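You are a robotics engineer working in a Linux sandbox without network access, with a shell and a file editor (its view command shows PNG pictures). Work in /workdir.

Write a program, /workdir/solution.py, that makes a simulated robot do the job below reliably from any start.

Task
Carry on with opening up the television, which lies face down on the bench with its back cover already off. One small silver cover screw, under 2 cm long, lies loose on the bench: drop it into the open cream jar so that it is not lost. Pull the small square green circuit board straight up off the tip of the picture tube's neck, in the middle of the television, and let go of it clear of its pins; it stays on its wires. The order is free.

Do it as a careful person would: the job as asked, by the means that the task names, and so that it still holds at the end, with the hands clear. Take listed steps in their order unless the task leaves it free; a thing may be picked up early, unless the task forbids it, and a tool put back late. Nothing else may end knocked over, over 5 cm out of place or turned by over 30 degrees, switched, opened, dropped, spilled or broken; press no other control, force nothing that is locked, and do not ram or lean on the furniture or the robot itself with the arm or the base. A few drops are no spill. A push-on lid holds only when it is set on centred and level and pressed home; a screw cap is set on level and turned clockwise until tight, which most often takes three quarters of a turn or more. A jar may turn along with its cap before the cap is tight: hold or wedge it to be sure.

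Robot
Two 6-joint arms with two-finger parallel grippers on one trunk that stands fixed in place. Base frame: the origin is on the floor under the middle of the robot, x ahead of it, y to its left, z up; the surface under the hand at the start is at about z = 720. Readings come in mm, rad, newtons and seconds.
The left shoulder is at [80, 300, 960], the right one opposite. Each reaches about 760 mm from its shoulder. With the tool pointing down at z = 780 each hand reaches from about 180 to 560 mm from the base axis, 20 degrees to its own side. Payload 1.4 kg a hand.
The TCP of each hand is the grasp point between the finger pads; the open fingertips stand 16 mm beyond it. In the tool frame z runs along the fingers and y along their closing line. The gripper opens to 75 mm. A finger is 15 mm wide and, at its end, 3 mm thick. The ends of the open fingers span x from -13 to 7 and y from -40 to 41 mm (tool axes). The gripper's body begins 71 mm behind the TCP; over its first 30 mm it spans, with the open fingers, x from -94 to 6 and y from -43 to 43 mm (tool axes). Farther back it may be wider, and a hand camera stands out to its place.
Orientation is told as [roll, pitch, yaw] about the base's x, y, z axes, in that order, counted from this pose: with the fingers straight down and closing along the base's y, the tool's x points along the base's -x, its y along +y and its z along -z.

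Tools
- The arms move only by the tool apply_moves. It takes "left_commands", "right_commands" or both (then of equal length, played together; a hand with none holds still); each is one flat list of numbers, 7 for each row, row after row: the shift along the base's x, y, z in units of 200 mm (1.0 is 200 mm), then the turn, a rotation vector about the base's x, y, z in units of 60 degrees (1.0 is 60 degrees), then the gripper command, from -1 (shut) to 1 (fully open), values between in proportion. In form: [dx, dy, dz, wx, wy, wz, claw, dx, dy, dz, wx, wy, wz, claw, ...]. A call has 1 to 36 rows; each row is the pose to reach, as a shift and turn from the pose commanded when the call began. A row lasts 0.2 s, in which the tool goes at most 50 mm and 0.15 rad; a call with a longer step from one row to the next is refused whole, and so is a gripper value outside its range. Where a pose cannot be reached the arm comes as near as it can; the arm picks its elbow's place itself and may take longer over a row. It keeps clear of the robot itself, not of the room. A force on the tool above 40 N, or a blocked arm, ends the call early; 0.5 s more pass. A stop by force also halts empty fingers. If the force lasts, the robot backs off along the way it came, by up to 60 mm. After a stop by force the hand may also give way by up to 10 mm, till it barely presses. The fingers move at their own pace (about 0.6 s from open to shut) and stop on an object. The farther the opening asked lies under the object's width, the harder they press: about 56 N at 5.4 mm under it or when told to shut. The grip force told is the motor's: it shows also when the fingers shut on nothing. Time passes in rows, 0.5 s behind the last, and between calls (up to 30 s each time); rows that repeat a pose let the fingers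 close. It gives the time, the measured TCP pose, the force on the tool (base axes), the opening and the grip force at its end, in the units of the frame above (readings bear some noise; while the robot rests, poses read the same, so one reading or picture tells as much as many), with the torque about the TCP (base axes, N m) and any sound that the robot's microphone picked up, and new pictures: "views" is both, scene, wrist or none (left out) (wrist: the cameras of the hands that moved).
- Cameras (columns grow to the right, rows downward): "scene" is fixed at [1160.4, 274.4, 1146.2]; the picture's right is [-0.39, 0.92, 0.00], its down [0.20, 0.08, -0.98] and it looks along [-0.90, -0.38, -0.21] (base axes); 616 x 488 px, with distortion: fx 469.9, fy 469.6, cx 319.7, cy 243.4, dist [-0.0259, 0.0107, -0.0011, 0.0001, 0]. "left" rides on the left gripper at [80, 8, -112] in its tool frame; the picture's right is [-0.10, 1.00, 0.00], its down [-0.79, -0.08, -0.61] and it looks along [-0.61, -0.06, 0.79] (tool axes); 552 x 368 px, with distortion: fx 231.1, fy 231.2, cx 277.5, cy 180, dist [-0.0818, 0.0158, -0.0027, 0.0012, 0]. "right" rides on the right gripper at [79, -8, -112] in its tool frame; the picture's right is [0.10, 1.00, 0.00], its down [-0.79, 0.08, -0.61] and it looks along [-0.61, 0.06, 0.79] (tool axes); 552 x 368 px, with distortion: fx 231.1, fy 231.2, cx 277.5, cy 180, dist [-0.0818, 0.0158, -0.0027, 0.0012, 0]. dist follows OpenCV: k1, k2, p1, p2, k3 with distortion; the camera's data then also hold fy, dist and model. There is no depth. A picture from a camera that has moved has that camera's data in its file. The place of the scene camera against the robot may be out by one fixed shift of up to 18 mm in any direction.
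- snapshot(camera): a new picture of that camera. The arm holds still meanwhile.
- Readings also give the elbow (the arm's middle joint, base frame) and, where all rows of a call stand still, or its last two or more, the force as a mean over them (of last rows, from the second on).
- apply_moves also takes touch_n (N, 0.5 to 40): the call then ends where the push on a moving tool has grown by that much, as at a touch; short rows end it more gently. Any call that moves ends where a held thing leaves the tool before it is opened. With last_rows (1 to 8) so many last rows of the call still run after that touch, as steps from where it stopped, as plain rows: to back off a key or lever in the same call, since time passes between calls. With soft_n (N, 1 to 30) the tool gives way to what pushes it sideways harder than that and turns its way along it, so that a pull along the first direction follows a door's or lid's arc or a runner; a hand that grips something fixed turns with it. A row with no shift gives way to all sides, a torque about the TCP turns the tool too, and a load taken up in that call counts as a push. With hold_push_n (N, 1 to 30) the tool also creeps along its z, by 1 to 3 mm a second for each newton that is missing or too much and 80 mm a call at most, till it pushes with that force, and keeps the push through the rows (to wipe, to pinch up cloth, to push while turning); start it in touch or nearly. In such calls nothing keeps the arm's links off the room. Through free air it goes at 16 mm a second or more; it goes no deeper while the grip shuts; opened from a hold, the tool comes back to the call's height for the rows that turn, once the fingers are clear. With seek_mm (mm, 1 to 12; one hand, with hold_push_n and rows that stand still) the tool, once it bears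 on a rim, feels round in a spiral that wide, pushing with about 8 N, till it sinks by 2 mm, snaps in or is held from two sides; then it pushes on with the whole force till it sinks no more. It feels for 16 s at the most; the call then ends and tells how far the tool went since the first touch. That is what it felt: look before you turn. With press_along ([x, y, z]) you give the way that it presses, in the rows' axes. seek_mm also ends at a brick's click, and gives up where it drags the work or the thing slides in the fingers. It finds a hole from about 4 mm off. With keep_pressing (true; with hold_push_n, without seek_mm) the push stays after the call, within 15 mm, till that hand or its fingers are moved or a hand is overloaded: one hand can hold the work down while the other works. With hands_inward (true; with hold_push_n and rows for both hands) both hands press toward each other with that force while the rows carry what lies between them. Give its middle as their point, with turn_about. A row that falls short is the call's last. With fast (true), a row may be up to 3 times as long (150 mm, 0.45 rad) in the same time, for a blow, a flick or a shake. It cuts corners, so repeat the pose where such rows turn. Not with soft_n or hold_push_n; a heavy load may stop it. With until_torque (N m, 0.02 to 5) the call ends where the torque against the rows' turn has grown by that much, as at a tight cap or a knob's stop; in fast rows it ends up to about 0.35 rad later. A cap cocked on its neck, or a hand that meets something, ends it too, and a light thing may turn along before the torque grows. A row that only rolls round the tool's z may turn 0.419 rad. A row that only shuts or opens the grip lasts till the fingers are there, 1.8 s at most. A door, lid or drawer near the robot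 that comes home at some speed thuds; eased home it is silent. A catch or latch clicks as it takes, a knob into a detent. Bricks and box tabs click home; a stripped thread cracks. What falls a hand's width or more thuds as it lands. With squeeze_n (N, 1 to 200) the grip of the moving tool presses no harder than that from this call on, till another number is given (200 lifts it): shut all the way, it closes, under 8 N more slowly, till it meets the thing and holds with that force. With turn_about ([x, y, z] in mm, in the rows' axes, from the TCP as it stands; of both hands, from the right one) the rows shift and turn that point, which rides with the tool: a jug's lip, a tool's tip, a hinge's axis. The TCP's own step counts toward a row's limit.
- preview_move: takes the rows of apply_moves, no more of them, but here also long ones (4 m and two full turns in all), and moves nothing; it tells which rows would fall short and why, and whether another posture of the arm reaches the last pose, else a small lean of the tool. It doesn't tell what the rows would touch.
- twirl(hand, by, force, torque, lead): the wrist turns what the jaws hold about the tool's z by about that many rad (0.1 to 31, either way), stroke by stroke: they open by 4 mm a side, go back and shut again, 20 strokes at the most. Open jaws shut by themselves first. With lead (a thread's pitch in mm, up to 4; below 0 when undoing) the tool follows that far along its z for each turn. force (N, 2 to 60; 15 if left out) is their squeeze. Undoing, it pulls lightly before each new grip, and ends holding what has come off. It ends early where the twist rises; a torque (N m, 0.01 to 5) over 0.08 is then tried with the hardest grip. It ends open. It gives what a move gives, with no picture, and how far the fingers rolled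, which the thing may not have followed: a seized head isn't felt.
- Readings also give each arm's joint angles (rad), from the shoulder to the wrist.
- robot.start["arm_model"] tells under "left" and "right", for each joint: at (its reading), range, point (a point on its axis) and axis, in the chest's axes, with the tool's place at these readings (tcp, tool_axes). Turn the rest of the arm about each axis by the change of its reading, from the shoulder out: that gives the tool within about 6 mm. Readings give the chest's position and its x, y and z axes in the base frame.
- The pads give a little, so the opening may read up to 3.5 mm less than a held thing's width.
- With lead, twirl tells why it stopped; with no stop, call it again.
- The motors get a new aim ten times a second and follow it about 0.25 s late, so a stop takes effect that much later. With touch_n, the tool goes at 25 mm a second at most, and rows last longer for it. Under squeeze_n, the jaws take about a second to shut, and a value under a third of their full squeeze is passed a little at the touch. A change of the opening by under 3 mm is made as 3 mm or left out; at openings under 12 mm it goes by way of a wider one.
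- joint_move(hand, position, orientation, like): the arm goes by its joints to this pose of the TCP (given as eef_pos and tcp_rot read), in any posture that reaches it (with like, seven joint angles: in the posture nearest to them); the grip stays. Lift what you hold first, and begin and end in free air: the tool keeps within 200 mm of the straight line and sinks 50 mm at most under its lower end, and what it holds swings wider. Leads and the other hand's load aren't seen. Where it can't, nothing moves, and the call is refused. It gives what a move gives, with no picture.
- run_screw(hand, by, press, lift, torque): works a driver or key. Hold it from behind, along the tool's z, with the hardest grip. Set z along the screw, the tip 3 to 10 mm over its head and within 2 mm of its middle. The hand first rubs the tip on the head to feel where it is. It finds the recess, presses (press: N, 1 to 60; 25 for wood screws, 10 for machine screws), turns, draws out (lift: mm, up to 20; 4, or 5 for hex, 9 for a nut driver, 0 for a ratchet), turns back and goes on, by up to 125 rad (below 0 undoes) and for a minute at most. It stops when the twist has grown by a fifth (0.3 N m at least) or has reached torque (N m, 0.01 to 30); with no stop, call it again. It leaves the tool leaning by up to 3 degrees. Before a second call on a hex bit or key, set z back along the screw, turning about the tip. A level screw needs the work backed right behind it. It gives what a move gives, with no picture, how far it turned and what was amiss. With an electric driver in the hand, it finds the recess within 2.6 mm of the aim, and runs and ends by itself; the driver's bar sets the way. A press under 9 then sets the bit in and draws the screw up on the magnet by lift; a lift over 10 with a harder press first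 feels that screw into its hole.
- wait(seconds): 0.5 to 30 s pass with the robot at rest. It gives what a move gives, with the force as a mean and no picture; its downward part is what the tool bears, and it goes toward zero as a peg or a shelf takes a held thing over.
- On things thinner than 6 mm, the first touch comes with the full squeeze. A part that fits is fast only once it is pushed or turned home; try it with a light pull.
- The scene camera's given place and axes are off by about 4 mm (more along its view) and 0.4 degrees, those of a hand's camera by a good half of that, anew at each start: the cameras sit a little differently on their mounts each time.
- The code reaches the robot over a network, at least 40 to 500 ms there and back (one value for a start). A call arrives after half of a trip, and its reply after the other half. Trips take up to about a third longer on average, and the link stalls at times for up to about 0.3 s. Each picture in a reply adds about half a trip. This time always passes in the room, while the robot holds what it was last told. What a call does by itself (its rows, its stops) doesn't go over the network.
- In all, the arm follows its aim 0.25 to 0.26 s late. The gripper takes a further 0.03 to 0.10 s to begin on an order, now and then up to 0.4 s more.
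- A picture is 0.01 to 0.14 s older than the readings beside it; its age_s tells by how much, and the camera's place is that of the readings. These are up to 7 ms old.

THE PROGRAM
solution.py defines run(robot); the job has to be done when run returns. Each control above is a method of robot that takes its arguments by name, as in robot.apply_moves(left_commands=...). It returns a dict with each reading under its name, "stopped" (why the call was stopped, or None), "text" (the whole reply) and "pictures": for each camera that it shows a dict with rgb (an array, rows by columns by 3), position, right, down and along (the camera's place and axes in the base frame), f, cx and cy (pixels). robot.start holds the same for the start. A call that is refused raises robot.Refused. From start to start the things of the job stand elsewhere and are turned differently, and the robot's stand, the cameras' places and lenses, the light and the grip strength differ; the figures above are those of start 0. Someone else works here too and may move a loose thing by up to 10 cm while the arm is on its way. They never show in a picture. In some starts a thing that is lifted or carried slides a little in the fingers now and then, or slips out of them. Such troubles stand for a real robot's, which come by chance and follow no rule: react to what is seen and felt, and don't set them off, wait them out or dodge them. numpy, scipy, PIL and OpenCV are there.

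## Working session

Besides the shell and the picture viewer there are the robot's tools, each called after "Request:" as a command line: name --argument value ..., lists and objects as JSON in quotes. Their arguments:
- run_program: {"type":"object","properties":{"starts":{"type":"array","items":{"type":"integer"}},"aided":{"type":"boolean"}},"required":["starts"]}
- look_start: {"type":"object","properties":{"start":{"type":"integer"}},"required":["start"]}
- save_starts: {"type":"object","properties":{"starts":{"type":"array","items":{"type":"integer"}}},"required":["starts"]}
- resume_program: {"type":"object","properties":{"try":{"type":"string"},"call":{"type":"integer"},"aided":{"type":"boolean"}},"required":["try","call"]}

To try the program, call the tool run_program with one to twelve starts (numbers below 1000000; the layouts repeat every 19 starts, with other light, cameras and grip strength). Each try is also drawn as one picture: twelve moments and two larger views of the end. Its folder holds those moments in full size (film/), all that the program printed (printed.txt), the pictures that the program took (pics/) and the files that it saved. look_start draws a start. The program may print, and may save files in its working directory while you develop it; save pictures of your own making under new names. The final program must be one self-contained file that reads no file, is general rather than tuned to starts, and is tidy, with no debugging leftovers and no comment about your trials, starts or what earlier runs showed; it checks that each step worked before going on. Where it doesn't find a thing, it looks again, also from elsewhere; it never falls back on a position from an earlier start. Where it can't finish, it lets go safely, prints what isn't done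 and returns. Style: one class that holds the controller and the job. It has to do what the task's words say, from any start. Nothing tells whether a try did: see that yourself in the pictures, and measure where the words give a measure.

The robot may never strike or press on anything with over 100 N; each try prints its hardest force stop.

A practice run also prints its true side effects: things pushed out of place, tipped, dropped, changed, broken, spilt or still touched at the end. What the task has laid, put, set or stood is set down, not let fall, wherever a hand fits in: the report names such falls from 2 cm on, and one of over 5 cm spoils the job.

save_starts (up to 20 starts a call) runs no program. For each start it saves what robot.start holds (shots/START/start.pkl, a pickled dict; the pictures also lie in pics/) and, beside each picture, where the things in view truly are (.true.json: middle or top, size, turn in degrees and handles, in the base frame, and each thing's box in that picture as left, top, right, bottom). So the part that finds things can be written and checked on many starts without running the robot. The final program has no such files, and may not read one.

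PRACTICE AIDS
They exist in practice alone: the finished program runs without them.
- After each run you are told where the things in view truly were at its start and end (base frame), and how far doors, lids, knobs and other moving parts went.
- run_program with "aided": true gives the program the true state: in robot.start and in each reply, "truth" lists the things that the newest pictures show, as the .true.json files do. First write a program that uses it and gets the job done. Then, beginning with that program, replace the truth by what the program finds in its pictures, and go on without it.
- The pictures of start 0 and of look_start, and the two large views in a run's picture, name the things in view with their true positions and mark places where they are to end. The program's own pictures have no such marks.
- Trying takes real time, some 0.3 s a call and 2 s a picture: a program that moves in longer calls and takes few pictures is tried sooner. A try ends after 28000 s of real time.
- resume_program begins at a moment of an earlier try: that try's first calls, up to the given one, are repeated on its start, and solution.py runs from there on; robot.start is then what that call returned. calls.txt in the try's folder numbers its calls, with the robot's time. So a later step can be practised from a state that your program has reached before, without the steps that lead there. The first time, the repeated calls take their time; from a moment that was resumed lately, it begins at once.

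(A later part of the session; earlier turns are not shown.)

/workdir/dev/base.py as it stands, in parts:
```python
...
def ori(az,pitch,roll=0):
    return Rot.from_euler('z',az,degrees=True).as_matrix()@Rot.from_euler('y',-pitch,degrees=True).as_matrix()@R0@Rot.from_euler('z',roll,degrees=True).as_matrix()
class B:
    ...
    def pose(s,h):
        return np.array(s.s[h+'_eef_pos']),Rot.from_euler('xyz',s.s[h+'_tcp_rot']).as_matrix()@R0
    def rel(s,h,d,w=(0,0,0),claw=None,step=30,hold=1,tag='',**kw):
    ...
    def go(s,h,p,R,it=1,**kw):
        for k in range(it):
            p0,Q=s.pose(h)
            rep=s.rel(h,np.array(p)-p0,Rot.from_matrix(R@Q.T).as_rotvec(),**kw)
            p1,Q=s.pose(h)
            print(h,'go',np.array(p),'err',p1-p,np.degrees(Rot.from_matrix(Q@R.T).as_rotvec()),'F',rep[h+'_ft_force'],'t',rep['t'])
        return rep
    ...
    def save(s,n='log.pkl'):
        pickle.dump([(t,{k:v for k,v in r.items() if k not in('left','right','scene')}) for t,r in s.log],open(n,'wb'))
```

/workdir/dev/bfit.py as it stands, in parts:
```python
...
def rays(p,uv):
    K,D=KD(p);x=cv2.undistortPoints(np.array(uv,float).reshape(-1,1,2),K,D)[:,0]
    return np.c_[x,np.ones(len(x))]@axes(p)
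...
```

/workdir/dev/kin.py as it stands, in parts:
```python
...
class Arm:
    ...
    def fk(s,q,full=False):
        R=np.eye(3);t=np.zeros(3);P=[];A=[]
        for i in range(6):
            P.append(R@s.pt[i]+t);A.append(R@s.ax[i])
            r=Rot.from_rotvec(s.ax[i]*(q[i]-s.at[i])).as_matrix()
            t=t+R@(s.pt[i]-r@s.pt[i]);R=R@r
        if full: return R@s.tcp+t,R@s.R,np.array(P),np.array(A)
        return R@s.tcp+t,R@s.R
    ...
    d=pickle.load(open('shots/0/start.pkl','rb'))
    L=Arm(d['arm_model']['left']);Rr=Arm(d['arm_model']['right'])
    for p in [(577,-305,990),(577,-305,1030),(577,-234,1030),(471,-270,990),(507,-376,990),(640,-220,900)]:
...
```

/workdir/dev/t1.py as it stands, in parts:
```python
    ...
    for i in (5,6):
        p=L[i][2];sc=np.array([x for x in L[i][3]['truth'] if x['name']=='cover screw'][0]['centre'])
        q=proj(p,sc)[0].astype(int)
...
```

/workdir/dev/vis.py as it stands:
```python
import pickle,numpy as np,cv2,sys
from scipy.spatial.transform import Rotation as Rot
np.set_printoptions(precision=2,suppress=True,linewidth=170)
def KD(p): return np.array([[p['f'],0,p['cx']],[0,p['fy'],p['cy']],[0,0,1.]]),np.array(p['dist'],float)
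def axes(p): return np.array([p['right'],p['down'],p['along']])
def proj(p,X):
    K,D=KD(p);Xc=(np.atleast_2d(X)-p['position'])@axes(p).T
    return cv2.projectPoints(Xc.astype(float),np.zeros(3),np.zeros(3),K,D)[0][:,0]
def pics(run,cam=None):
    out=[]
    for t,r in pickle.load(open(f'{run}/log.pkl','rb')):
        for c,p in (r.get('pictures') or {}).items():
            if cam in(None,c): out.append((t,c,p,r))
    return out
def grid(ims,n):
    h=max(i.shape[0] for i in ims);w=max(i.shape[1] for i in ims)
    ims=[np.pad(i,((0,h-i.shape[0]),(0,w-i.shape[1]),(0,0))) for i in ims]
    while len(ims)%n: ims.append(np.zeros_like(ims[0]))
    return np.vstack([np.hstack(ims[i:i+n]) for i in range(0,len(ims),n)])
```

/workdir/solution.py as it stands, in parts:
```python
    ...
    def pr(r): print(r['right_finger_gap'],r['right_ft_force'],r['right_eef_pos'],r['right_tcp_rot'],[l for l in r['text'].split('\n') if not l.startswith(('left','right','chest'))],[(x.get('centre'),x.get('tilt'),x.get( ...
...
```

View /workdir/dev/a.png

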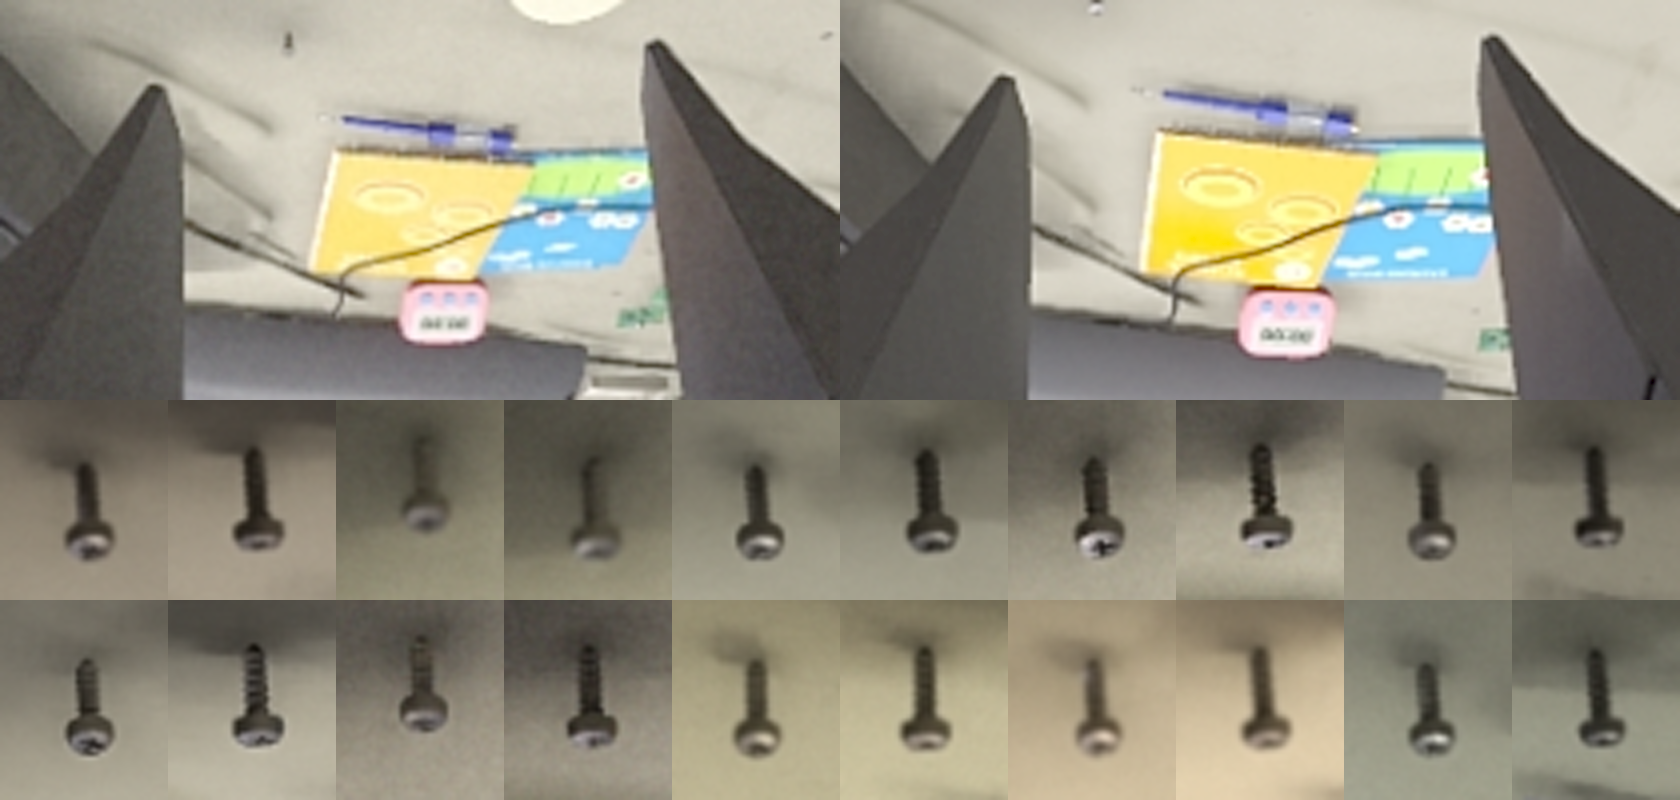

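```bash
cd /workdir/dev; cat > fing.py <<'E'
from vis import *
from scipy.optimize import least_squares
from scipy.ndimage import map_coordinates
R0=np.diag([-1.,1,-1])
S=[1,2,4,5,7,9,12,14,15,17]
def toolcam(p,r,h):
    R=Rot.from_euler('xyz',r[h+'_tcp_rot']).as_matrix()@R0
    return dict(p,position=(p['position']-np.array(r[h+'_eef_pos']))@R,right=p['right']@R,down=p['down']@R,along=p['along']@R)
def comp(s,h):
    P=pics(f'../runs/004_start{s}',h)
    g=np.max([cv2.GaussianBlur(p['rgb'].astype(np.float32).mean(2),(0,0),.7) for t,c,p,r in P],0)
    return g,toolcam(P[0][2],P[0][3],h)
if __name__=='__main__':
    ims=[]
    for h in('left','right'):
        g,c=comp(12,h);print(c['position'],c['right'],c['down'],c['along'])
        im=cv2.resize(np.clip((g[130:290,100:470]/255.)**.6*255,0,255).astype(np.uint8),None,fx=4,fy=4,interpolation=cv2.INTER_CUBIC)
        ims.append(im)
    cv2.imwrite('a.png',np.vstack(ims))
E
python3 fing.py
```

```text
[  78.98    7.01 -112.51] [-0.1  1.  -0. ] [-0.79 -0.08 -0.61] [-0.61 -0.06  0.79]
[  79.4    -8.52 -112.06] [ 0.1  1.  -0. ] [-0.79  0.08 -0.61] [-0.61  0.06  0.79]
```

View /workdir/dev/a.png

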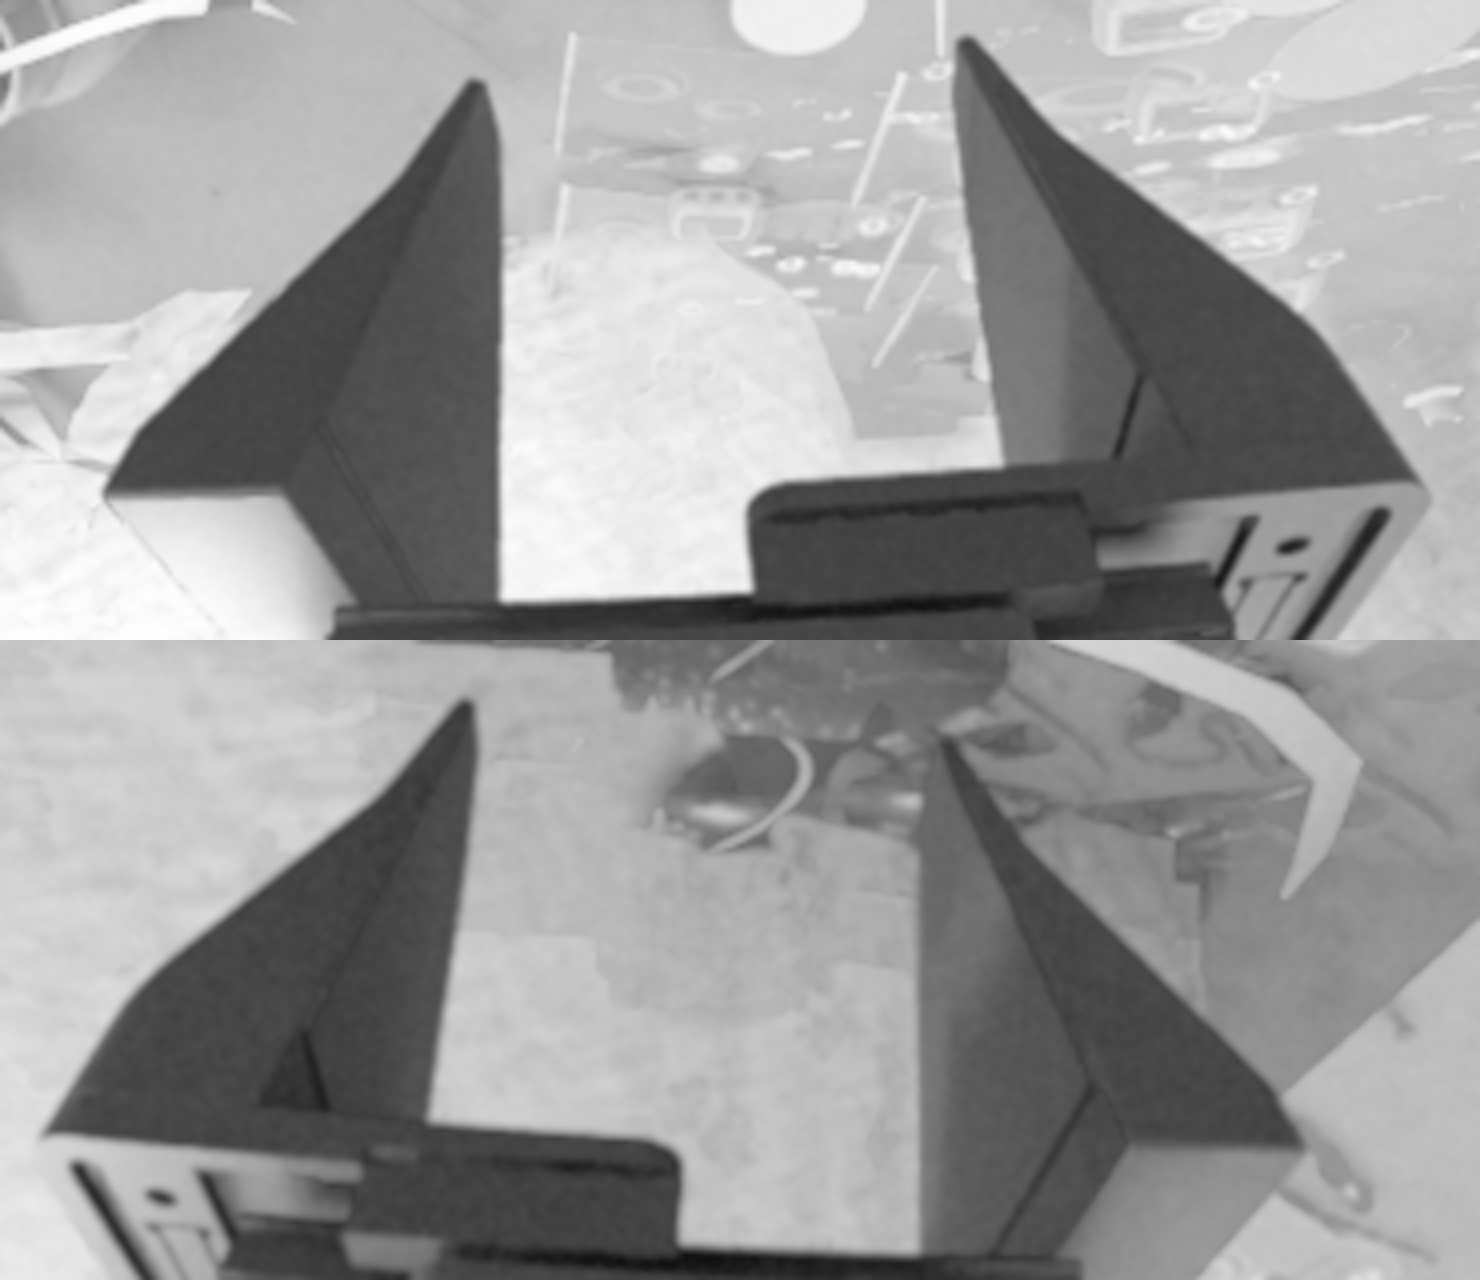

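```bash
cd /workdir/dev; cat > fing2.py <<'E'
from fing import *
g,c=comp(12,'left')
A=np.array([(500,400),(499,140),(485,82),(472,80),(395,185),(250,325)])/4+[100-.375,130-.375]
Bp=np.array([(992,385),(953,95),(958,40),(972,38),(1058,135),(1250,277)])/4+[100-.375,130-.375]
O=[]
for i,(a,b) in enumerate(zip(A,Bp)):
    f=lambda x:np.r_[proj(c,x*[1,-1,1])[0]-a,proj(c,x)[0]-b,(x[1]-37.5)*(i<3)*3,(x[0]-7)*(i>3)*.5]
    r=least_squares(f,[0,40,0.]);O.append(r.x);print(r.x,r.fun)
O=np.array(O)
def samples(O):
    P=[];T=[]
    for k,n in enumerate((8,4,2,6,8)):
        t=(np.arange(n)+.5)/n
        P.append(O[k]+t[:,None]*(O[k+1]-O[k]));T.append(np.tile(O[k+1]-O[k],(n,1)))
    P=np.vstack(P);T=np.vstack(T);T/=np.linalg.norm(T,axis=1)[:,None]
    return np.vstack([P,P*[1,-1,1]]),np.vstack([T,T*[1,-1,1]]),np.repeat([1,-1],len(P))
data=[(s,h)+comp(s,h) for s in S for h in('left','right')]
sh=np.zeros((len(data),3))
def edges(g,c,O,x,w):
    P,T,sg=samples(O);q=proj(c,P-x);t=proj(c,P+T-x)-q;t/=np.linalg.norm(t,axis=1)[:,None]
    n=np.c_[t[:,1],-t[:,0]]*sg[:,None];s=np.arange(-w-1,w+1.01,.25)
    Sx=q[:,None]+n[:,None]*s[None,:,None];pr=map_coordinates(np.log(g+10),[Sx[...,1],Sx[...,0]],order=1)
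    gr=pr[:,8:]-pr[:,:-8];k=gr.argmax(1)
    return q+n*s[4:-4][k][:,None],n,gr.max(1)>.15
for it,w in enumerate((8,5,3,2,2)):
    E=[edges(g,c,O,sh[i],w) for i,(s,h,g,c) in enumerate(data)]
    def f(x):
        Ox=O+x[:18].reshape(6,3)*(it>1);P=samples(Ox)[0];sx=x[18:].reshape(-1,3)
        r=[((proj(d[3],P-sx[i])-E[i][0])*E[i][1]).sum(1)*E[i][2] for i,d in enumerate(data)]
        return np.r_[np.concatenate(r),x[:18]*.3,(Ox[:3,1]-37.5)*30*(it>1),(Ox[2:4,2]-16)*10*(it>1),sx.ravel()/2]
    r=least_squares(f,np.r_[np.zeros(18),sh.ravel()],loss='soft_l1',f_scale=.4,max_nfev=20)
    O=O+r.x[:18].reshape(6,3)*(it>1);sh=r.x[18:].reshape(-1,3)
    print(it,np.median(abs(r.fun[:1000])),np.mean([e[2].mean() for e in E]))
print(O);print(sh.mean(0),sh.std(0))
for d,x in list(zip(data,sh))[:8]: print(d[:2],d[3]['position'],x,d[3]['position']+x)
E
python3 fing2.py
```

```text
[-30.23  37.64 -19.36] [-1.63  2.23 -2.53 -1.86  0.41 -0.  ]
[-2.95 37.6  16.3 ] [-1.44 -0.88 -1.79  1.1   0.3  -0.  ]
[ 7.44 37.63 16.7 ] [-1.64 -0.07 -2.22  0.36  0.38  0.  ]
[-8.23 48.87 45.78] [ 0.01  0.09 -0.01 -0.09  0.   -0.  ]
[ 4.64 47.14 -6.58] [-1.87  0.34 -1.76 -0.31  0.   -1.18]
[  0.82  62.36 -31.73] [-4.64  2.88 -4.43 -2.62  0.   -3.09]
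0 0.5512297287648871 0.95
1 0.5188152503428608 0.9875000000000002
2 0.20165466933680215 0.9857142857142855
3 0.21701349634614986 0.9830357142857142
4 0.23634150162731013 0.9830357142857142
[[-30.8   37.5  -19.02]
 [ -6.11  37.5   15.45]
 [  5.93  37.51  15.98]
 [  6.5   39.77  15.99]
 [  8.69  43.29 -13.88]
 [  7.96  54.03 -37.55]]
[0.   0.23 1.89] [2.12 1.69 1.8 ]
(1, 'left') [  79.63    8.59 -112.88] [-1.39  0.3   2.84] [  78.23    8.89 -110.04]
(1, 'right') [  79.09   -7.04 -111.75] [ 0.61 -1.88  0.62] [  79.7    -8.93 -111.13]
(2, 'left') [  78.82    6.83 -113.11] [ 1.34 -1.77  2.64] [  80.16    5.06 -110.46]
(2, 'right') [  79.22   -8.41 -111.93] [1.11 2.23 0.21] [  80.34   -6.18 -111.73]
(4, 'left') [  80.11    8.41 -112.93] [-0.41  0.5   2.09] [  79.7     8.91 -110.83]
(4, 'right') [  80.08   -7.13 -111.93] [-2.12 -2.91  3.  ] [  77.95  -10.04 -108.93]
(5, 'left') [  79.19    7.15 -113.01] [-0.53  1.25  5.12] [  78.66    8.4  -107.89]
(5, 'right') [  79.47   -8.8  -111.82] [-2.32  0.73  2.69] [  77.15   -8.07 -109.13]
```

```bash
cd /workdir/dev; sed -i 's/(Ox\[:3,1\]-37.5)\*30\*(it>1)/np.diff(Ox[:3,1])*30*(it>1),sx.mean(0)*20*(it>1)/; s/enumerate((8,5,3,2,2))/enumerate((8,5,3,3,2,2,2))/; s/max_nfev=20/max_nfev=40/' fing2.py; python3 fing2.py | head -14
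```

```text
[-30.23  37.64 -19.36] [-1.63  2.23 -2.53 -1.86  0.41 -0.  ]
[-2.95 37.6  16.3 ] [-1.44 -0.88 -1.79  1.1   0.3  -0.  ]
[ 7.44 37.63 16.7 ] [-1.64 -0.07 -2.22  0.36  0.38  0.  ]
[-8.23 48.87 45.78] [ 0.01  0.09 -0.01 -0.09  0.   -0.  ]
[ 4.64 47.14 -6.58] [-1.87  0.34 -1.76 -0.31  0.   -1.18]
[  0.82  62.36 -31.73] [-4.64  2.88 -4.43 -2.62  0.   -3.09]
0 0.5512304536044491 0.95
1 0.5188148466258724 0.9875000000000002
2 0.19785174189657162 0.9857142857142855
3 0.19927435319516285 0.982142857142857
4 0.2326363661456627 0.982142857142857
5 0.23843137489658967 0.982142857142857
6 0.24297573061533317 0.9830357142857142
[[-32.81  38.29 -18.63]
```

```bash
cd /workdir/dev; python3 fing2.py | sed -n 14,21p
cat > jfit.py <<'E'
from vis import *
from bfit import rays
from scipy.optimize import least_squares
from scipy.ndimage import map_coordinates
def ortho(p,z,box,step):
    xs=np.arange(box[0],box[1],step);ys=np.arange(box[2],box[3],step)
    X,Y=np.meshgrid(xs,ys,indexing='ij');P=np.stack([X,Y,np.full_like(X,z)],-1).reshape(-1,3)
    c=(P-p['position'])@axes(p).T;ok=c[:,2]>.55*np.linalg.norm(c,axis=1)
    n=c[:,:2]/np.maximum(c[:,2:],1e-3);r2=(n**2).sum(1,keepdims=True);k1,k2,p1,p2,_=p['dist']
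    x,y=n[:,:1],n[:,1:]
    d=n*(1+k1*r2+k2*r2**2)+np.c_[2*p1*x*y+p2*(r2+2*x*x),p1*(r2+2*y*y)+2*p2*x*y]
    uv=(d*[p['f'],p['fy']]+[p['cx'],p['cy']]).astype(np.float32);uv[~ok]=-100
    return uv.reshape(*X.shape,2),xs,ys
def jar_guess(p,box=(200,800,-100,550)):
    step=2.
    uv,xs,ys=ortho(p,803,box,step)
    L=np.log(cv2.GaussianBlur(p['rgb'].astype(np.float32).mean(2),(0,0),.7)+15)
    O=cv2.remap(L,uv,None,cv2.INTER_LINEAR,borderValue=np.nan);pad=25
    ok=np.isfinite(O);O=np.nan_to_num(O,nan=4)
    hi=cv2.dilate(O,np.ones((3,3)));lo=cv2.GaussianBlur(O,(0,0),1)
    hi[~ok]=0;lo[~ok]=9
    hi=np.pad(hi,pad);lo=np.pad(lo,pad,constant_values=9);H,W=O.shape
    at=lambda A,r,a:A[pad+round(r*np.cos(a)/step):,pad+round(r*np.sin(a)/step):][:H,:W]
    best=np.full(O.shape,-9.)
    for k in (.86,.93,1,1.07,1.14):
        s=np.mean([np.clip(at(hi,30*k,a)-at(lo,22*k,a)-.1,-.3,.4) for a in np.arange(24)*np.pi/12],0)
        best=np.maximum(best,s)
    out=[]
    for _ in range(3):
        i,j=np.unravel_index(best.argmax(),best.shape);out.append((np.array([xs[i],ys[j],803]),best[i,j]))
        best[max(i-15,0):i+15,max(j-15,0):j+15]=-9
    return out
def rim(p,c,R=28.):
    L=np.log(cv2.GaussianBlur(p['rgb'].astype(np.float32).mean(2),(0,0),.7)+15)
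    a=np.arange(48)*np.pi/24;U=np.c_[np.cos(a),np.sin(a),0*a];x=np.zeros(5)
    ring=lambda x,r:proj(p,c+x[:3]+Rot.from_rotvec([x[3]/57.3,x[4]/57.3,0]).apply(U*r))
    for w in (7,4,2.5):
        q=ring(x,R);t=np.roll(q,-1,0)-np.roll(q,1,0);t/=np.linalg.norm(t,axis=1)[:,None]
        n=np.c_[t[:,1],-t[:,0]];n*=np.sign(((q-q.mean(0))*n).sum())
        w=max(2,w*np.ptp(q[:,0])/(2*R));s=np.arange(-w-1,w+1.01,.25)
        S=q[:,None]+n[:,None]*s[None,:,None]
        pr=map_coordinates(L,[S[...,1],S[...,0]],order=1,mode='nearest');gr=pr[:,8:]-pr[:,:-8]
        e=q+n*s[4:-4][gr.argmax(1)][:,None];ok=(gr.max(1)>.08)&(e.min(1)>2)
        r=least_squares(lambda x:np.r_[((ring(x,R)-e)*n).sum(1)*ok,x[3:]/8,x[:3]/50],x,loss='soft_l1',f_scale=.3);x=r.x
    return c+x[:3],x[3:],((abs(r.fun[:48])<.8)&ok).mean(),e[ok]
if __name__=='__main__':
  import time
  for s in [1,2,4,5,7,9,12,14,15,17]:
    L=pics(f'../runs/004_start{s}','left');Sn=pics(f'../runs/004_start{s}','scene')
    for t,c,p,r in [L[0],L[1],L[-3],L[-2],Sn[0]]:
        jar=np.array([x for x in L[0][3]['truth'] if x['name']=='cream plastic jar'][0]['centre'])+[0,0,42]
        G=jar_guess(p);f=[rim(p,g[0]) for g in G]
        print(s,t,c,G[0][0]-jar,'%.2f %.2f'%(G[0][1],G[1][1]),f[0][0]-jar,f[0][1],'q %.2f %.2f %.2f'%tuple(k[2] for k in f))
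E
python3 jfit.py
```

```text
[[-32.81  38.29 -18.63]
 [ -7.64  38.29  16.63]
 [  4.92  38.29  16.  ]
 [  5.33  40.41  16.  ]
 [  7.06  44.3  -13.58]
 [  6.54  52.85 -32.61]]
[ 0.    0.22 -0.  ] [2.15 1.7  1.78]
(1, 'left') [  79.63    8.59 -112.88] [-1.36  0.48  0.72] [  78.27    9.07 -112.16]
1 start left [-5. -1.  0.] 0.37 0.27 [-9.63  0.23  9.24] [-0.49  1.77] q 0.85 0.58 0.60
1 survey left [-9. -3.  0.] 0.40 0.23 [-10.36   0.17   7.66] [-1.35 -0.21] q 1.00 0.56 0.27
1 jar left [ 3. -5.  0.] 0.26 0.25 [-6.03  0.61  4.47] [2.24 2.89] q 0.52 0.52 0.19
1 jar left [-7. -1.  0.] 0.40 0.26 [-9.13  1.2   5.72] [-0.03  1.83] q 0.94 0.21 0.42
1 start scene [-5. -3.  0.] 0.26 0.20 [23.07 -2.76 14.85] [-0.41 -1.74] q 0.98 0.46 0.44
2 start left [4. 0. 0.] 0.34 0.22 [-2.48  0.62 11.62] [-1.76 -1.34] q 0.79 0.38 0.27
2 survey left [ 10. -12.   0.] 0.40 0.24 [ 6.67 -7.56 11.08] [-2.32 -2.98] q 0.96 0.60 0.50
2 jar left [ 6. -6.  0.] 0.40 0.23 [-1.2  -2.49 10.53] [-1.99 -1.99] q 0.96 0.50 0.54
2 jar left [ 8. -6.  0.] 0.40 0.23 [-1.54 -1.82 11.33] [-1.43 -1.24] q 0.98 0.54 0.46
2 start scene [ 288. -268.    0.] 0.32 0.31 [ 318.51 -442.2   182.75] [-17.19  13.73] q 0.27 0.38 0.40
4 start left [-65.  36.   0.] 0.22 0.22 [-40.88  19.19 -28.9 ] [  7.29 -18.37] q 0.35 0.38 0.21
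4 survey left [ 3. -8.  0.] 0.40 0.23 [-4.36 -2.27 12.27] [-0.95  0.21] q 1.00 0.56 0.56
4 jar left [ 1. -6.  0.] 0.40 0.23 [-3.74 -0.96 12.59] [-1.93 -1.48] q 0.92 0.35 0.58
4 jar left [ 1. -2.  0.] 0.40 0.24 [-5.61  0.3  11.16] [-1.41 -0.55] q 0.94 0.52 0.44
4 start scene [-23.   0.   0.] 0.25 0.21 [32.09  5.3  26.29] [-0.41 -0.89] q 0.98 0.25 0.52
5 start left [-3. -5.  0.] 0.40 0.22 [-10.93   7.02  14.5 ] [-0.69  2.85] q 1.00 0.48 0.67
5 survey left [-13.  -1.   0.] 0.40 0.23 [-16.86   3.64  11.3 ] [-0.47  2.69] q 1.00 0.60 0.54
5 jar left [-7. -1.  0.] 0.40 0.24 [-11.35   3.52  11.46] [-0.39  1.9 ] q 0.96 0.35 0.52
5 jar left [-7.  1.  0.] 0.40 0.30 [-10.02   4.13   9.11] [-0.37  2.83] q 0.96 0.44 0.38
5 start scene [-11.  -1.   0.] 0.40 0.27 [-18.31  10.81  37.28] [-0.14 -0.37] q 1.00 0.33 0.52
7 start left [-7. -3.  0.] 0.40 0.22 [-10.58  -0.56  11.02] [-0.13  4.31] q 0.88 0.21 0.54
7 survey left [-15.  -3.   0.] 0.40 0.24 [-16.1    0.14   7.04] [-1.07  1.81] q 0.96 0.58 0.50
7 jar left [293.  79.   0.] 0.24 0.23 [422.82  97.05 -62.67] [ 13.85 -27.21] q 0.31 0.31 0.54
7 jar left [-9.  1.  0.] 0.40 0.23 [-10.04   1.61   3.88] [0.11 3.84] q 0.96 0.38 0.40
7 start scene [ 189. -279.    0.] 0.29 0.24 [ 224.66 -303.58   65.23] [-36.39  25.85] q 0.33 0.35 0.35
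9 start left [-2.  1.  0.] 0.31 0.22 [-4.66  5.94  7.75] [ 0.98 -0.84] q 0.62 0.38 0.73
9 survey left [ 4. -1.  0.] 0.40 0.22 [-1.31  2.8  11.73] [ 0.21 -1.05] q 0.96 0.21 0.56
9 jar left [ 6. -3.  0.] 0.40 0.24 [-2.02 -0.61 12.73] [-0.29 -1.54] q 0.85 0.38 0.46
9 jar left [ 2. -3.  0.] 0.40 0.23 [-4.12 -0.34  9.59] [ 0.12 -0.82] q 0.94 0.38 0.62
9 start scene [-36.  -1.   0.] 0.25 0.18 [13.75 -6.91 22.42] [-0.45 -1.36] q 1.00 0.27 0.31
12 start left [-11.   3.   0.] 0.39 0.26 [-14.73  12.6   11.39] [-0.12  0.99] q 1.00 0.79 0.17
12 survey left [-7.  5.  0.] 0.40 0.22 [-10.67  11.36  11.82] [0.95 0.15] q 1.00 0.56 0.29
12 jar left [217.  -7.   0.] 0.30 0.28 [330.95 -32.38 -72.86] [-2.09 -0.06] q 0.54 0.67 0.23
12 jar left [-3.  5.  0.] 0.40 0.24 [-5.37  5.7   7.89] [0.1  0.86] q 0.94 0.33 0.27
12 start scene [-5. -5.  0.] 0.33 0.14 [ 2.18 -8.44  9.88] [ -8.9  -12.29] q 0.90 0.35 0.15
14 start left [-16.   9.   0.] 0.40 0.22 [-18.42  10.18   0.76] [2.88 3.8 ] q 1.00 0.23 0.29
14 survey left [-14.  19.   0.] 0.39 0.24 [-14.17  16.16  -1.55] [3.15 2.  ] q 1.00 0.60 0.56
14 jar left [296.   9.   0.] 0.24 0.22 [404.75  -2.81 -50.01] [ 16.19 -46.65] q 0.50 0.35 0.56
14 jar left [-4. 11.  0.] 0.40 0.22 [-4.31 11.07  4.38] [3.25 2.25] q 0.98 0.46 0.44
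14 start scene [  36. -101.    0.] 0.25 0.25 [ 78.87 -67.71  29.91] [ 0.56 -4.95] q 0.29 1.00 0.42
15 start left [-11.  -1.   0.] 0.40 0.23 [-9.51  1.04  0.48] [-1.16  3.9 ] q 0.98 0.75 0.92
15 survey left [-17.  -1.   0.] 0.40 0.23 [-14.69  -0.24  -4.83] [-1.47  3.2 ] q 0.94 0.56 0.50
15 jar left [ 231. -143.    0.] 0.26 0.25 [ 310.38 -179.52  -45.33] [-4.45 -9.88] q 0.46 0.42 0.56
15 jar left [-11.   3.   0.] 0.40 0.22 [-8.91  3.26  1.24] [-0.86  4.35] q 0.98 0.56 0.35
15 start scene [ 159. -303.    0.] 0.29 0.27 [ 186.96 -326.45   63.81] [-34.1   20.23] q 0.29 0.33 0.33
17 start left [ -6. -10.   0.] 0.31 0.24 [-10.77  -3.08  11.26] [-1.95  4.2 ] q 0.56 0.77 0.56
17 survey left [-12. -14.   0.] 0.40 0.23 [-12.39 -11.3    4.35] [-1.9   2.51] q 1.00 0.27 0.29
17 jar left [  4. -10.   0.] 0.29 0.24 [-7.34 -3.71  8.75] [-2.24  1.94] q 0.65 0.35 0.52
17 jar left [-2. -4.  0.] 0.40 0.23 [-5.15 -1.81  5.07] [-2.01  3.11] q 0.96 0.44 0.31
17 start scene [ 270. -270.    0.] 0.30 0.27 [ 266.93 -264.72  -12.43] [-26.19  -3.6 ] q 0.46 0.35 0.31
```

```bash
cd /workdir/dev; cat > sfit.py <<'E'
from vis import *
from bfit import rays
from kin import Arm
import jfit,fing
from scipy.optimize import least_squares
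from scipy.ndimage import map_coordinates
from scipy.special import erf
R0=np.diag([-1.,1,-1])
def unit(v): return v/np.linalg.norm(v)
def fit_screw(p,uv,rng,up=np.array([0,0,1.])):
    rgb=p['rgb'];s0=p['f']/rng;k=int(9*s0)*2+5;w=int(16*s0)+4
    L=np.log(rgb+12.)-np.log(cv2.medianBlur(rgb,k)+12.)
    u,v=int(uv[0]),int(uv[1])
    V,U=np.mgrid[max(v-w,0):v+w+1,max(u-w,0):u+w+1];px=np.c_[U.ravel(),V.ravel()].astype(float)
    keep=np.hypot(*(px-uv).T)<w;px=px[keep];Y=L[V,U].reshape(-1,3)[keep]
    Y=np.c_[Y.mean(1),(Y[:,2]-Y[:,0])*.5]
    ray=unit(rays(p,uv)[0]);C=p['position']+ray*rng
    e1=unit(-up+ray*(up@ray));e2=np.cross(ray,e1)
    d=rays(p,px);d=d/(d@ray)[:,None]*rng;A,Cc=d@e1,d@e2
    sn=np.sqrt(1-(up@ray)**2);cs=abs(up@ray)
    def basis(x):
        a0,c0,th,ls,bl=x;s=np.exp(ls)
        a=((A-a0)*np.cos(th)+(Cc-c0)*np.sin(th))/s+8.5*sn;c=(-(A-a0)*np.sin(th)+(Cc-c0)*np.cos(th))/s
        soft=lambda d:.5-.5*erf(d*s0/(1.41*np.exp(bl)))
        ah=a-1.8*sn;ra=np.hypot(4*cs,1.9*sn)
        q=np.hypot(ah/ra,c/4)+1e-6;head=soft((q-1)*q/(np.hypot(ah/ra**2,c/16)+1e-6))
        shank=soft(np.hypot(a-np.clip(a,2*sn,15.3*sn),c)-1.7)*(1-head)
        return np.c_[shank,head,head*ah/ra,np.exp(-((ah+1.3*sn)/(.5*ra))**2/2-(c/2.2)**2/2),np.exp(-((a-17*sn)/(2+4*cs))**2/2-(c/5)**2/2),np.ones_like(a),A/20,Cc/20]
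    def f(x):
        B=basis(x);return np.r_[(Y-B@np.linalg.lstsq(B,Y,rcond=None)[0]).ravel(),x[2]*.1,x[3]*.1,x[4]*.1]
    r=least_squares(f,np.zeros(5),x_scale=[1,1,.1,.1,.3],max_nfev=30);x=r.x
    B=basis(x);co=np.linalg.lstsq(B,Y,rcond=None)[0]
    base=Y-B[:,5:]@np.linalg.lstsq(B[:,5:],Y,rcond=None)[0]
    mid=C+e1*x[0]+e2*x[1]
    return dict(ray=unit(mid-p['position']),rng=rng/np.exp(x[3]),th=np.degrees(x[2]),blur=np.exp(x[4]),r2=1-(r.fun**2).sum()/(base**2).sum(),amp=co[:4,0])
def blobs(p,near,rad):
    g=p['rgb'].mean(2).astype(np.uint8);D=np.log(cv2.medianBlur(g,21)+12.)-np.log(g+12.)
    s0=p['f']/np.linalg.norm(near-p['position']);D=cv2.GaussianBlur(D,(0,0),2*s0,sigmaY=4*s0)
    q=proj(p,near)[0];V,U=np.indices(D.shape);D[np.hypot(U-q[0],V-q[1])>rad]=-1
    v,u=np.unravel_index(D.argmax(),D.shape);return np.array([u,v],float)
OUT=np.array([[-32.8,38.3,-18.6],[-7.6,38.3,16.6],[4.9,38.3,16],[5.3,40.4,16],[7.1,44.3,-13.6],[6.5,52.9,-32.6]])
def samples(O):
    P=[];T=[]
    for k,n in enumerate((8,4,2,6,8)):
        t=(np.arange(n)+.5)/n
        P.append(O[k]+t[:,None]*(O[k+1]-O[k]));T.append(np.tile(O[k+1]-O[k],(n,1)))
    P=np.vstack(P);T=np.vstack(T);T/=np.linalg.norm(T,axis=1)[:,None]
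    return np.vstack([P,P*[1,-1,1]]),np.vstack([T,T*[1,-1,1]]),np.repeat([1,-1],len(P))
def mount(g,c):
    x=np.zeros(3);P,T,sg=samples(OUT)
    for w in (9,5,3,2):
        q=proj(c,P-x);t=proj(c,P+T-x)-q;t/=np.linalg.norm(t,axis=1)[:,None]
        n=np.c_[t[:,1],-t[:,0]]*sg[:,None];s=np.arange(-w-1,w+1.01,.25)
        Sx=q[:,None]+n[:,None]*s[None,:,None];pr=map_coordinates(np.log(g+10),[Sx[...,1],Sx[...,0]],order=1)
        gr=pr[:,8:]-pr[:,:-8];e=q+n*s[4:-4][gr.argmax(1)][:,None];ok=gr.max(1)>.15
        x=least_squares(lambda x:np.r_[((proj(c,P-x)-e)*n).sum(1)*ok,x/4],x,loss='soft_l1',f_scale=.4).x
    return x
if __name__=='__main__':
  ALL=[]
  for s in fing.S:
    L=pics(f'../runs/004_start{s}','left');arm=Arm(L[0][3]['arm_model']['left'])
    T={x['name']:np.array(x.get('centre',0)) for r in L for x in r[3]['truth']}
    sh=mount(*fing.comp(s,'left'));obs=[]
    for t,c,p,r in L:
        R=Rot.from_euler('xyz',r['left_tcp_rot']).as_matrix()@R0;p=dict(p,position=p['position']+R@sh)
        _,_,P,A=arm.fk(np.array(r['left_joint angles'])[arm.idx],True)
        if t in('start','survey','jar'):
            g=jfit.jar_guess(p)[0];c,tl,q,_=jfit.rim(p,g[0],29.2)
            if g[1]>.35 and q>.85: obs.append(dict(k='jar',t=t,p=p['position'],P=P,A=A,ray=unit(c-p['position']),rng=np.linalg.norm(c-p['position']),up=Rot.from_rotvec([*np.radians(tl),0]).apply([0,0,1.])))
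        if t in('survey','screw'):
            sc=T['cover screw']
            if proj(p,sc)[0][1]<32: continue
            uv=blobs(p,sc,25);f=fit_screw(p,uv,np.linalg.norm(sc-p['position']))
            if f['r2']>.6: obs.append(dict(f,k='screw',t=t,p=p['position'],P=P,A=A))
            else: print('bad',s,t,f)
    ALL.append((s,obs,T))
  pickle.dump(ALL,open('obs.pkl','wb'))
E
python3 sfit.py; cat > est.py <<'E'
from vis import *
from scipy.optimize import least_squares
def corr(o,d):
    R=np.eye(3);t=np.zeros(3)
    for P,A,a in zip(o['P'],o['A'],d):
        r=Rot.from_rotvec(A*a/57.3).as_matrix();t=t+R@(P-r@P);R=R@r
    return R,t
for s,obs,T in pickle.load(open('obs.pkl','rb')):
    out=[]
    for ssz,usejar in ((10,1),(10,0),(.03,1)):
        def f(x):
            r=[x[:6]/[1,1,1.2,3,2.5,2.5],[(x[8]-x[11]+74.5)/1,(x[8]-728.5)/3]]
            for o in obs:
                if o['k']=='jar' and not usejar and o['t']=='jar': continue
                R,t=corr(o,x[:6]);X=x[6:9] if o['k']=='screw' else x[9:12]
                v=R.T@(X-t)-o['p'];n=np.linalg.norm(v)
                r+=[(v/n-o['ray'])*57.3/.4,[np.log(n/o['rng'])/(ssz*(n/150)**2 if o['k']=='screw' else .012)]]
                if o['k']=='jar': r.append((R@o['up'])[:2]*57.3/1.2)
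            return np.concatenate(r)
        r=least_squares(f,np.r_[np.zeros(6),T['cover screw'],T['cream plastic jar']+[0,0,42]]);x=r.x
        S=[o for o in obs if o['k']=='screw'];n=[np.linalg.norm(corr(o,x[:6])[0].T@(x[6:9]-corr(o,x[:6])[1])-o['p']) for o in S]
        out.append(n[-1])
        if ssz==10 and usejar:
            be=[np.degrees(np.linalg.norm((corr(o,x[:6])[0].T@(x[6:9]-corr(o,x[:6])[1])-o['p'])/k-o['ray'])) for o,k in zip(S,n)]
            print(s,'d',x[:6],'err',x[6:9]-T['cover screw'],x[9:11]-T['cream plastic jar'][:2],'rms %.2f'%np.sqrt(np.mean(r.fun**2)),'\n    size/est',np.array([o['rng']/k for o,k in zip(S,n)]),'bear',np.array(be),'r2',np.array([o['r2'] for o in S]),'th %.1f'%S[-1]['th'],end=' ')
    print('rng',np.array(out))
E
python3 est.py
```

```text
bad 7 survey {'ray': array([ 0.67, -0.27, -0.69]), 'rng': np.float64(913.3253082306833), 'th': np.float64(10.847653545128487), 'blur': np.float64(5.817127830471173), 'r2': np.float64(0.5568509138656563), 'amp': array([ 1.65, -1.66, -0.65,  0.59])}
bad 17 screw {'ray': array([ 0.92,  0.1 , -0.39]), 'rng': np.float64(160.32562433506575), 'th': np.float64(-1.0077741970951917), 'blur': np.float64(0.668763691677857), 'r2': np.float64(0.49894576728637896), 'amp': array([-0.72, -0.87, -0.17,  0.45])}
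1 d [-0.    0.2  -0.17 -1.27  0.61  1.09] err [ 6.38 -0.52  0.84] [4.72 1.22] rms 0.39 
    size/est [1.06 1.43 0.95 1.07] bear [0.23 0.18 0.33 0.29] r2 [0.96 0.9  0.79 0.89] th 0.2 rng [146.72 147.03 149.26]
2 d [-0.    0.13 -0.37  2.5   2.12  1.54] err [-1.12  4.64  1.92] [-7.59  3.83] rms 0.54 
    size/est [0.83 1.06 1.27 0.87 0.92] bear [0.06 0.09 0.35 0.17 0.43] r2 [0.97 0.96 0.87 0.79 0.73] th -0.6 rng [151.55 158.89 150.44]
4 d [ 0.    0.41 -0.17  0.5   0.92 -0.2 ] err [ 2.04 -0.43  1.22] [-0.46  2.75] rms 0.38 
    size/est [1.35 1.32 1.3  1.15 1.01] bear [0.16 0.15 0.16 0.11 0.25] r2 [0.98 0.96 0.79 0.86 0.86] th -1.9 rng [150.79 153.73 159.5 ]
5 d [-0.   -0.02  0.11 -2.4   1.04  0.27] err [13.2   2.03  1.57] [9.73 1.76] rms 0.46 
    size/est [1.09 1.21 0.94 1.05] bear [0.36 0.38 0.22 0.22] r2 [0.96 0.93 0.72 0.72] th -1.3 rng [142.53 144.6  143.9 ]
7 d [ 0.   -0.11 -0.23 -3.09  0.77  0.46] err [14.01 -0.59  1.13] [12.98  1.73] rms 0.40 
    size/est [1.23 1.05 1.07] bear [0.16 0.26 0.18] r2 [0.94 0.84 0.76] th 0.7 rng [149.02 147.8  153.65]
9 d [ 0.    0.29 -0.23  1.09 -0.86 -1.09] err [-5.92 -2.53  2.36] [-5.49 -0.59] rms 0.42 
    size/est [1.6  1.38 0.99 1.09] bear [0.2  0.12 0.35 0.27] r2 [0.94 0.93 0.76 0.76] th 1.4 rng [144.82 151.36 149.25]
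12 d [-0.   -0.81  0.97 -0.    1.54  3.33] err [1.48 1.47 3.86] [-4.19  5.91] rms 1.01 
    size/est [1.44 1.3  0.87 1.02] bear [1.82 0.91 0.13 0.2 ] r2 [0.83 0.92 0.7  0.78] th 1.9 rng [150.55 155.44 148.02]
14 d [ 0.   -1.89  0.9  -0.96 -1.3   2.21] err [ 20.01 -10.64   5.23] [ 0.58 -2.22] rms 2.04 
    size/est [1.21 0.96 0.83 0.94] bear [4.47 2.43 0.8  0.2 ] r2 [0.82 0.95 0.82 0.89] th 3.6 rng [163.69 166.91 156.56]
15 d [ 0.    0.38 -1.05 -3.13  1.37  0.37] err [20.63  0.15  0.93] [18.28  4.  ] rms 0.53 
    size/est [1.05 1.45 0.88 1.06] bear [0.2  0.22 0.29 0.1 ] r2 [0.97 0.95 0.81 0.91] th -1.1 rng [151.24 155.61 152.26]
17 d [-0.    0.36 -0.64 -2.26  3.14  0.85] err [15.05  8.85  1.29] [11.78  9.32] rms 0.35 
    size/est [1.15 1.26 1.15 0.92] bear [0.09 0.11 0.01 0.07] r2 [0.96 0.95 0.82 0.76] th 0.7 rng [170.98 171.98 171.43]
```

```bash
cd /workdir; cat > solution.py <<'E'
import sys,os
sys.path.insert(0,'/workdir/dev')
from base import *
import base
def run(robot):
    b=B(robot);h='left'
    bd=np.array(b.truth['tube neck board']['centre']);sc=bd+[73,390,-259];jar=np.array(b.truth['cream plastic jar']['centre'])
    aj=np.degrees(np.arctan2(*(sc-jar)[[1,0]]))
    az=aj+35 if aj+35<10 else aj-35
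    b.go('left',(470,200,930),ori(-20,30))
    q=sc+[0,35,0]
    b.go('left',q+[0,0,110],ori(az,38))
    b.go('left',q+[0,0,50],ori(az,38),claw=-.6,it=2)
    def st(d,**kw):
        p=b.pose(h)[0];t=b.s['t'];r=b.rel(h,d,**kw);print(d,b.pose(h)[0]-p,'z',r['left_eef_pos'][2],'F',r['left_ft_force'],r['left_tcp_rot'][1],'dt %.1f'%(r['t']-t),[l for l in r['text'].split('\n')[1:] if not l.startswith(('left','right','chest'))])
    for d in ([2,0,0],[2,0,0],[-2,0,0],[-2,0,0],[0,2,0],[0,2,0],[0,-2,0],[0,-2,0],[0,0,2],[0,0,2],[0,0,-2],[0,0,-2],[0,0,-20]): st(d)
    for i in range(11): st([0,0,-3])
    st([0,0,25],step=8)
    st([0,0,0],hold=10,hold_push_n=2,press_along=[0,0,-1])
    st([0,0,0],hold=10,hold_push_n=2,press_along=[0,0,-1])
    st([0,0,25],step=8)
    st([0,0,-35],step=2,touch_n=4)
    b.save()
E
```

```text
(no output)
```

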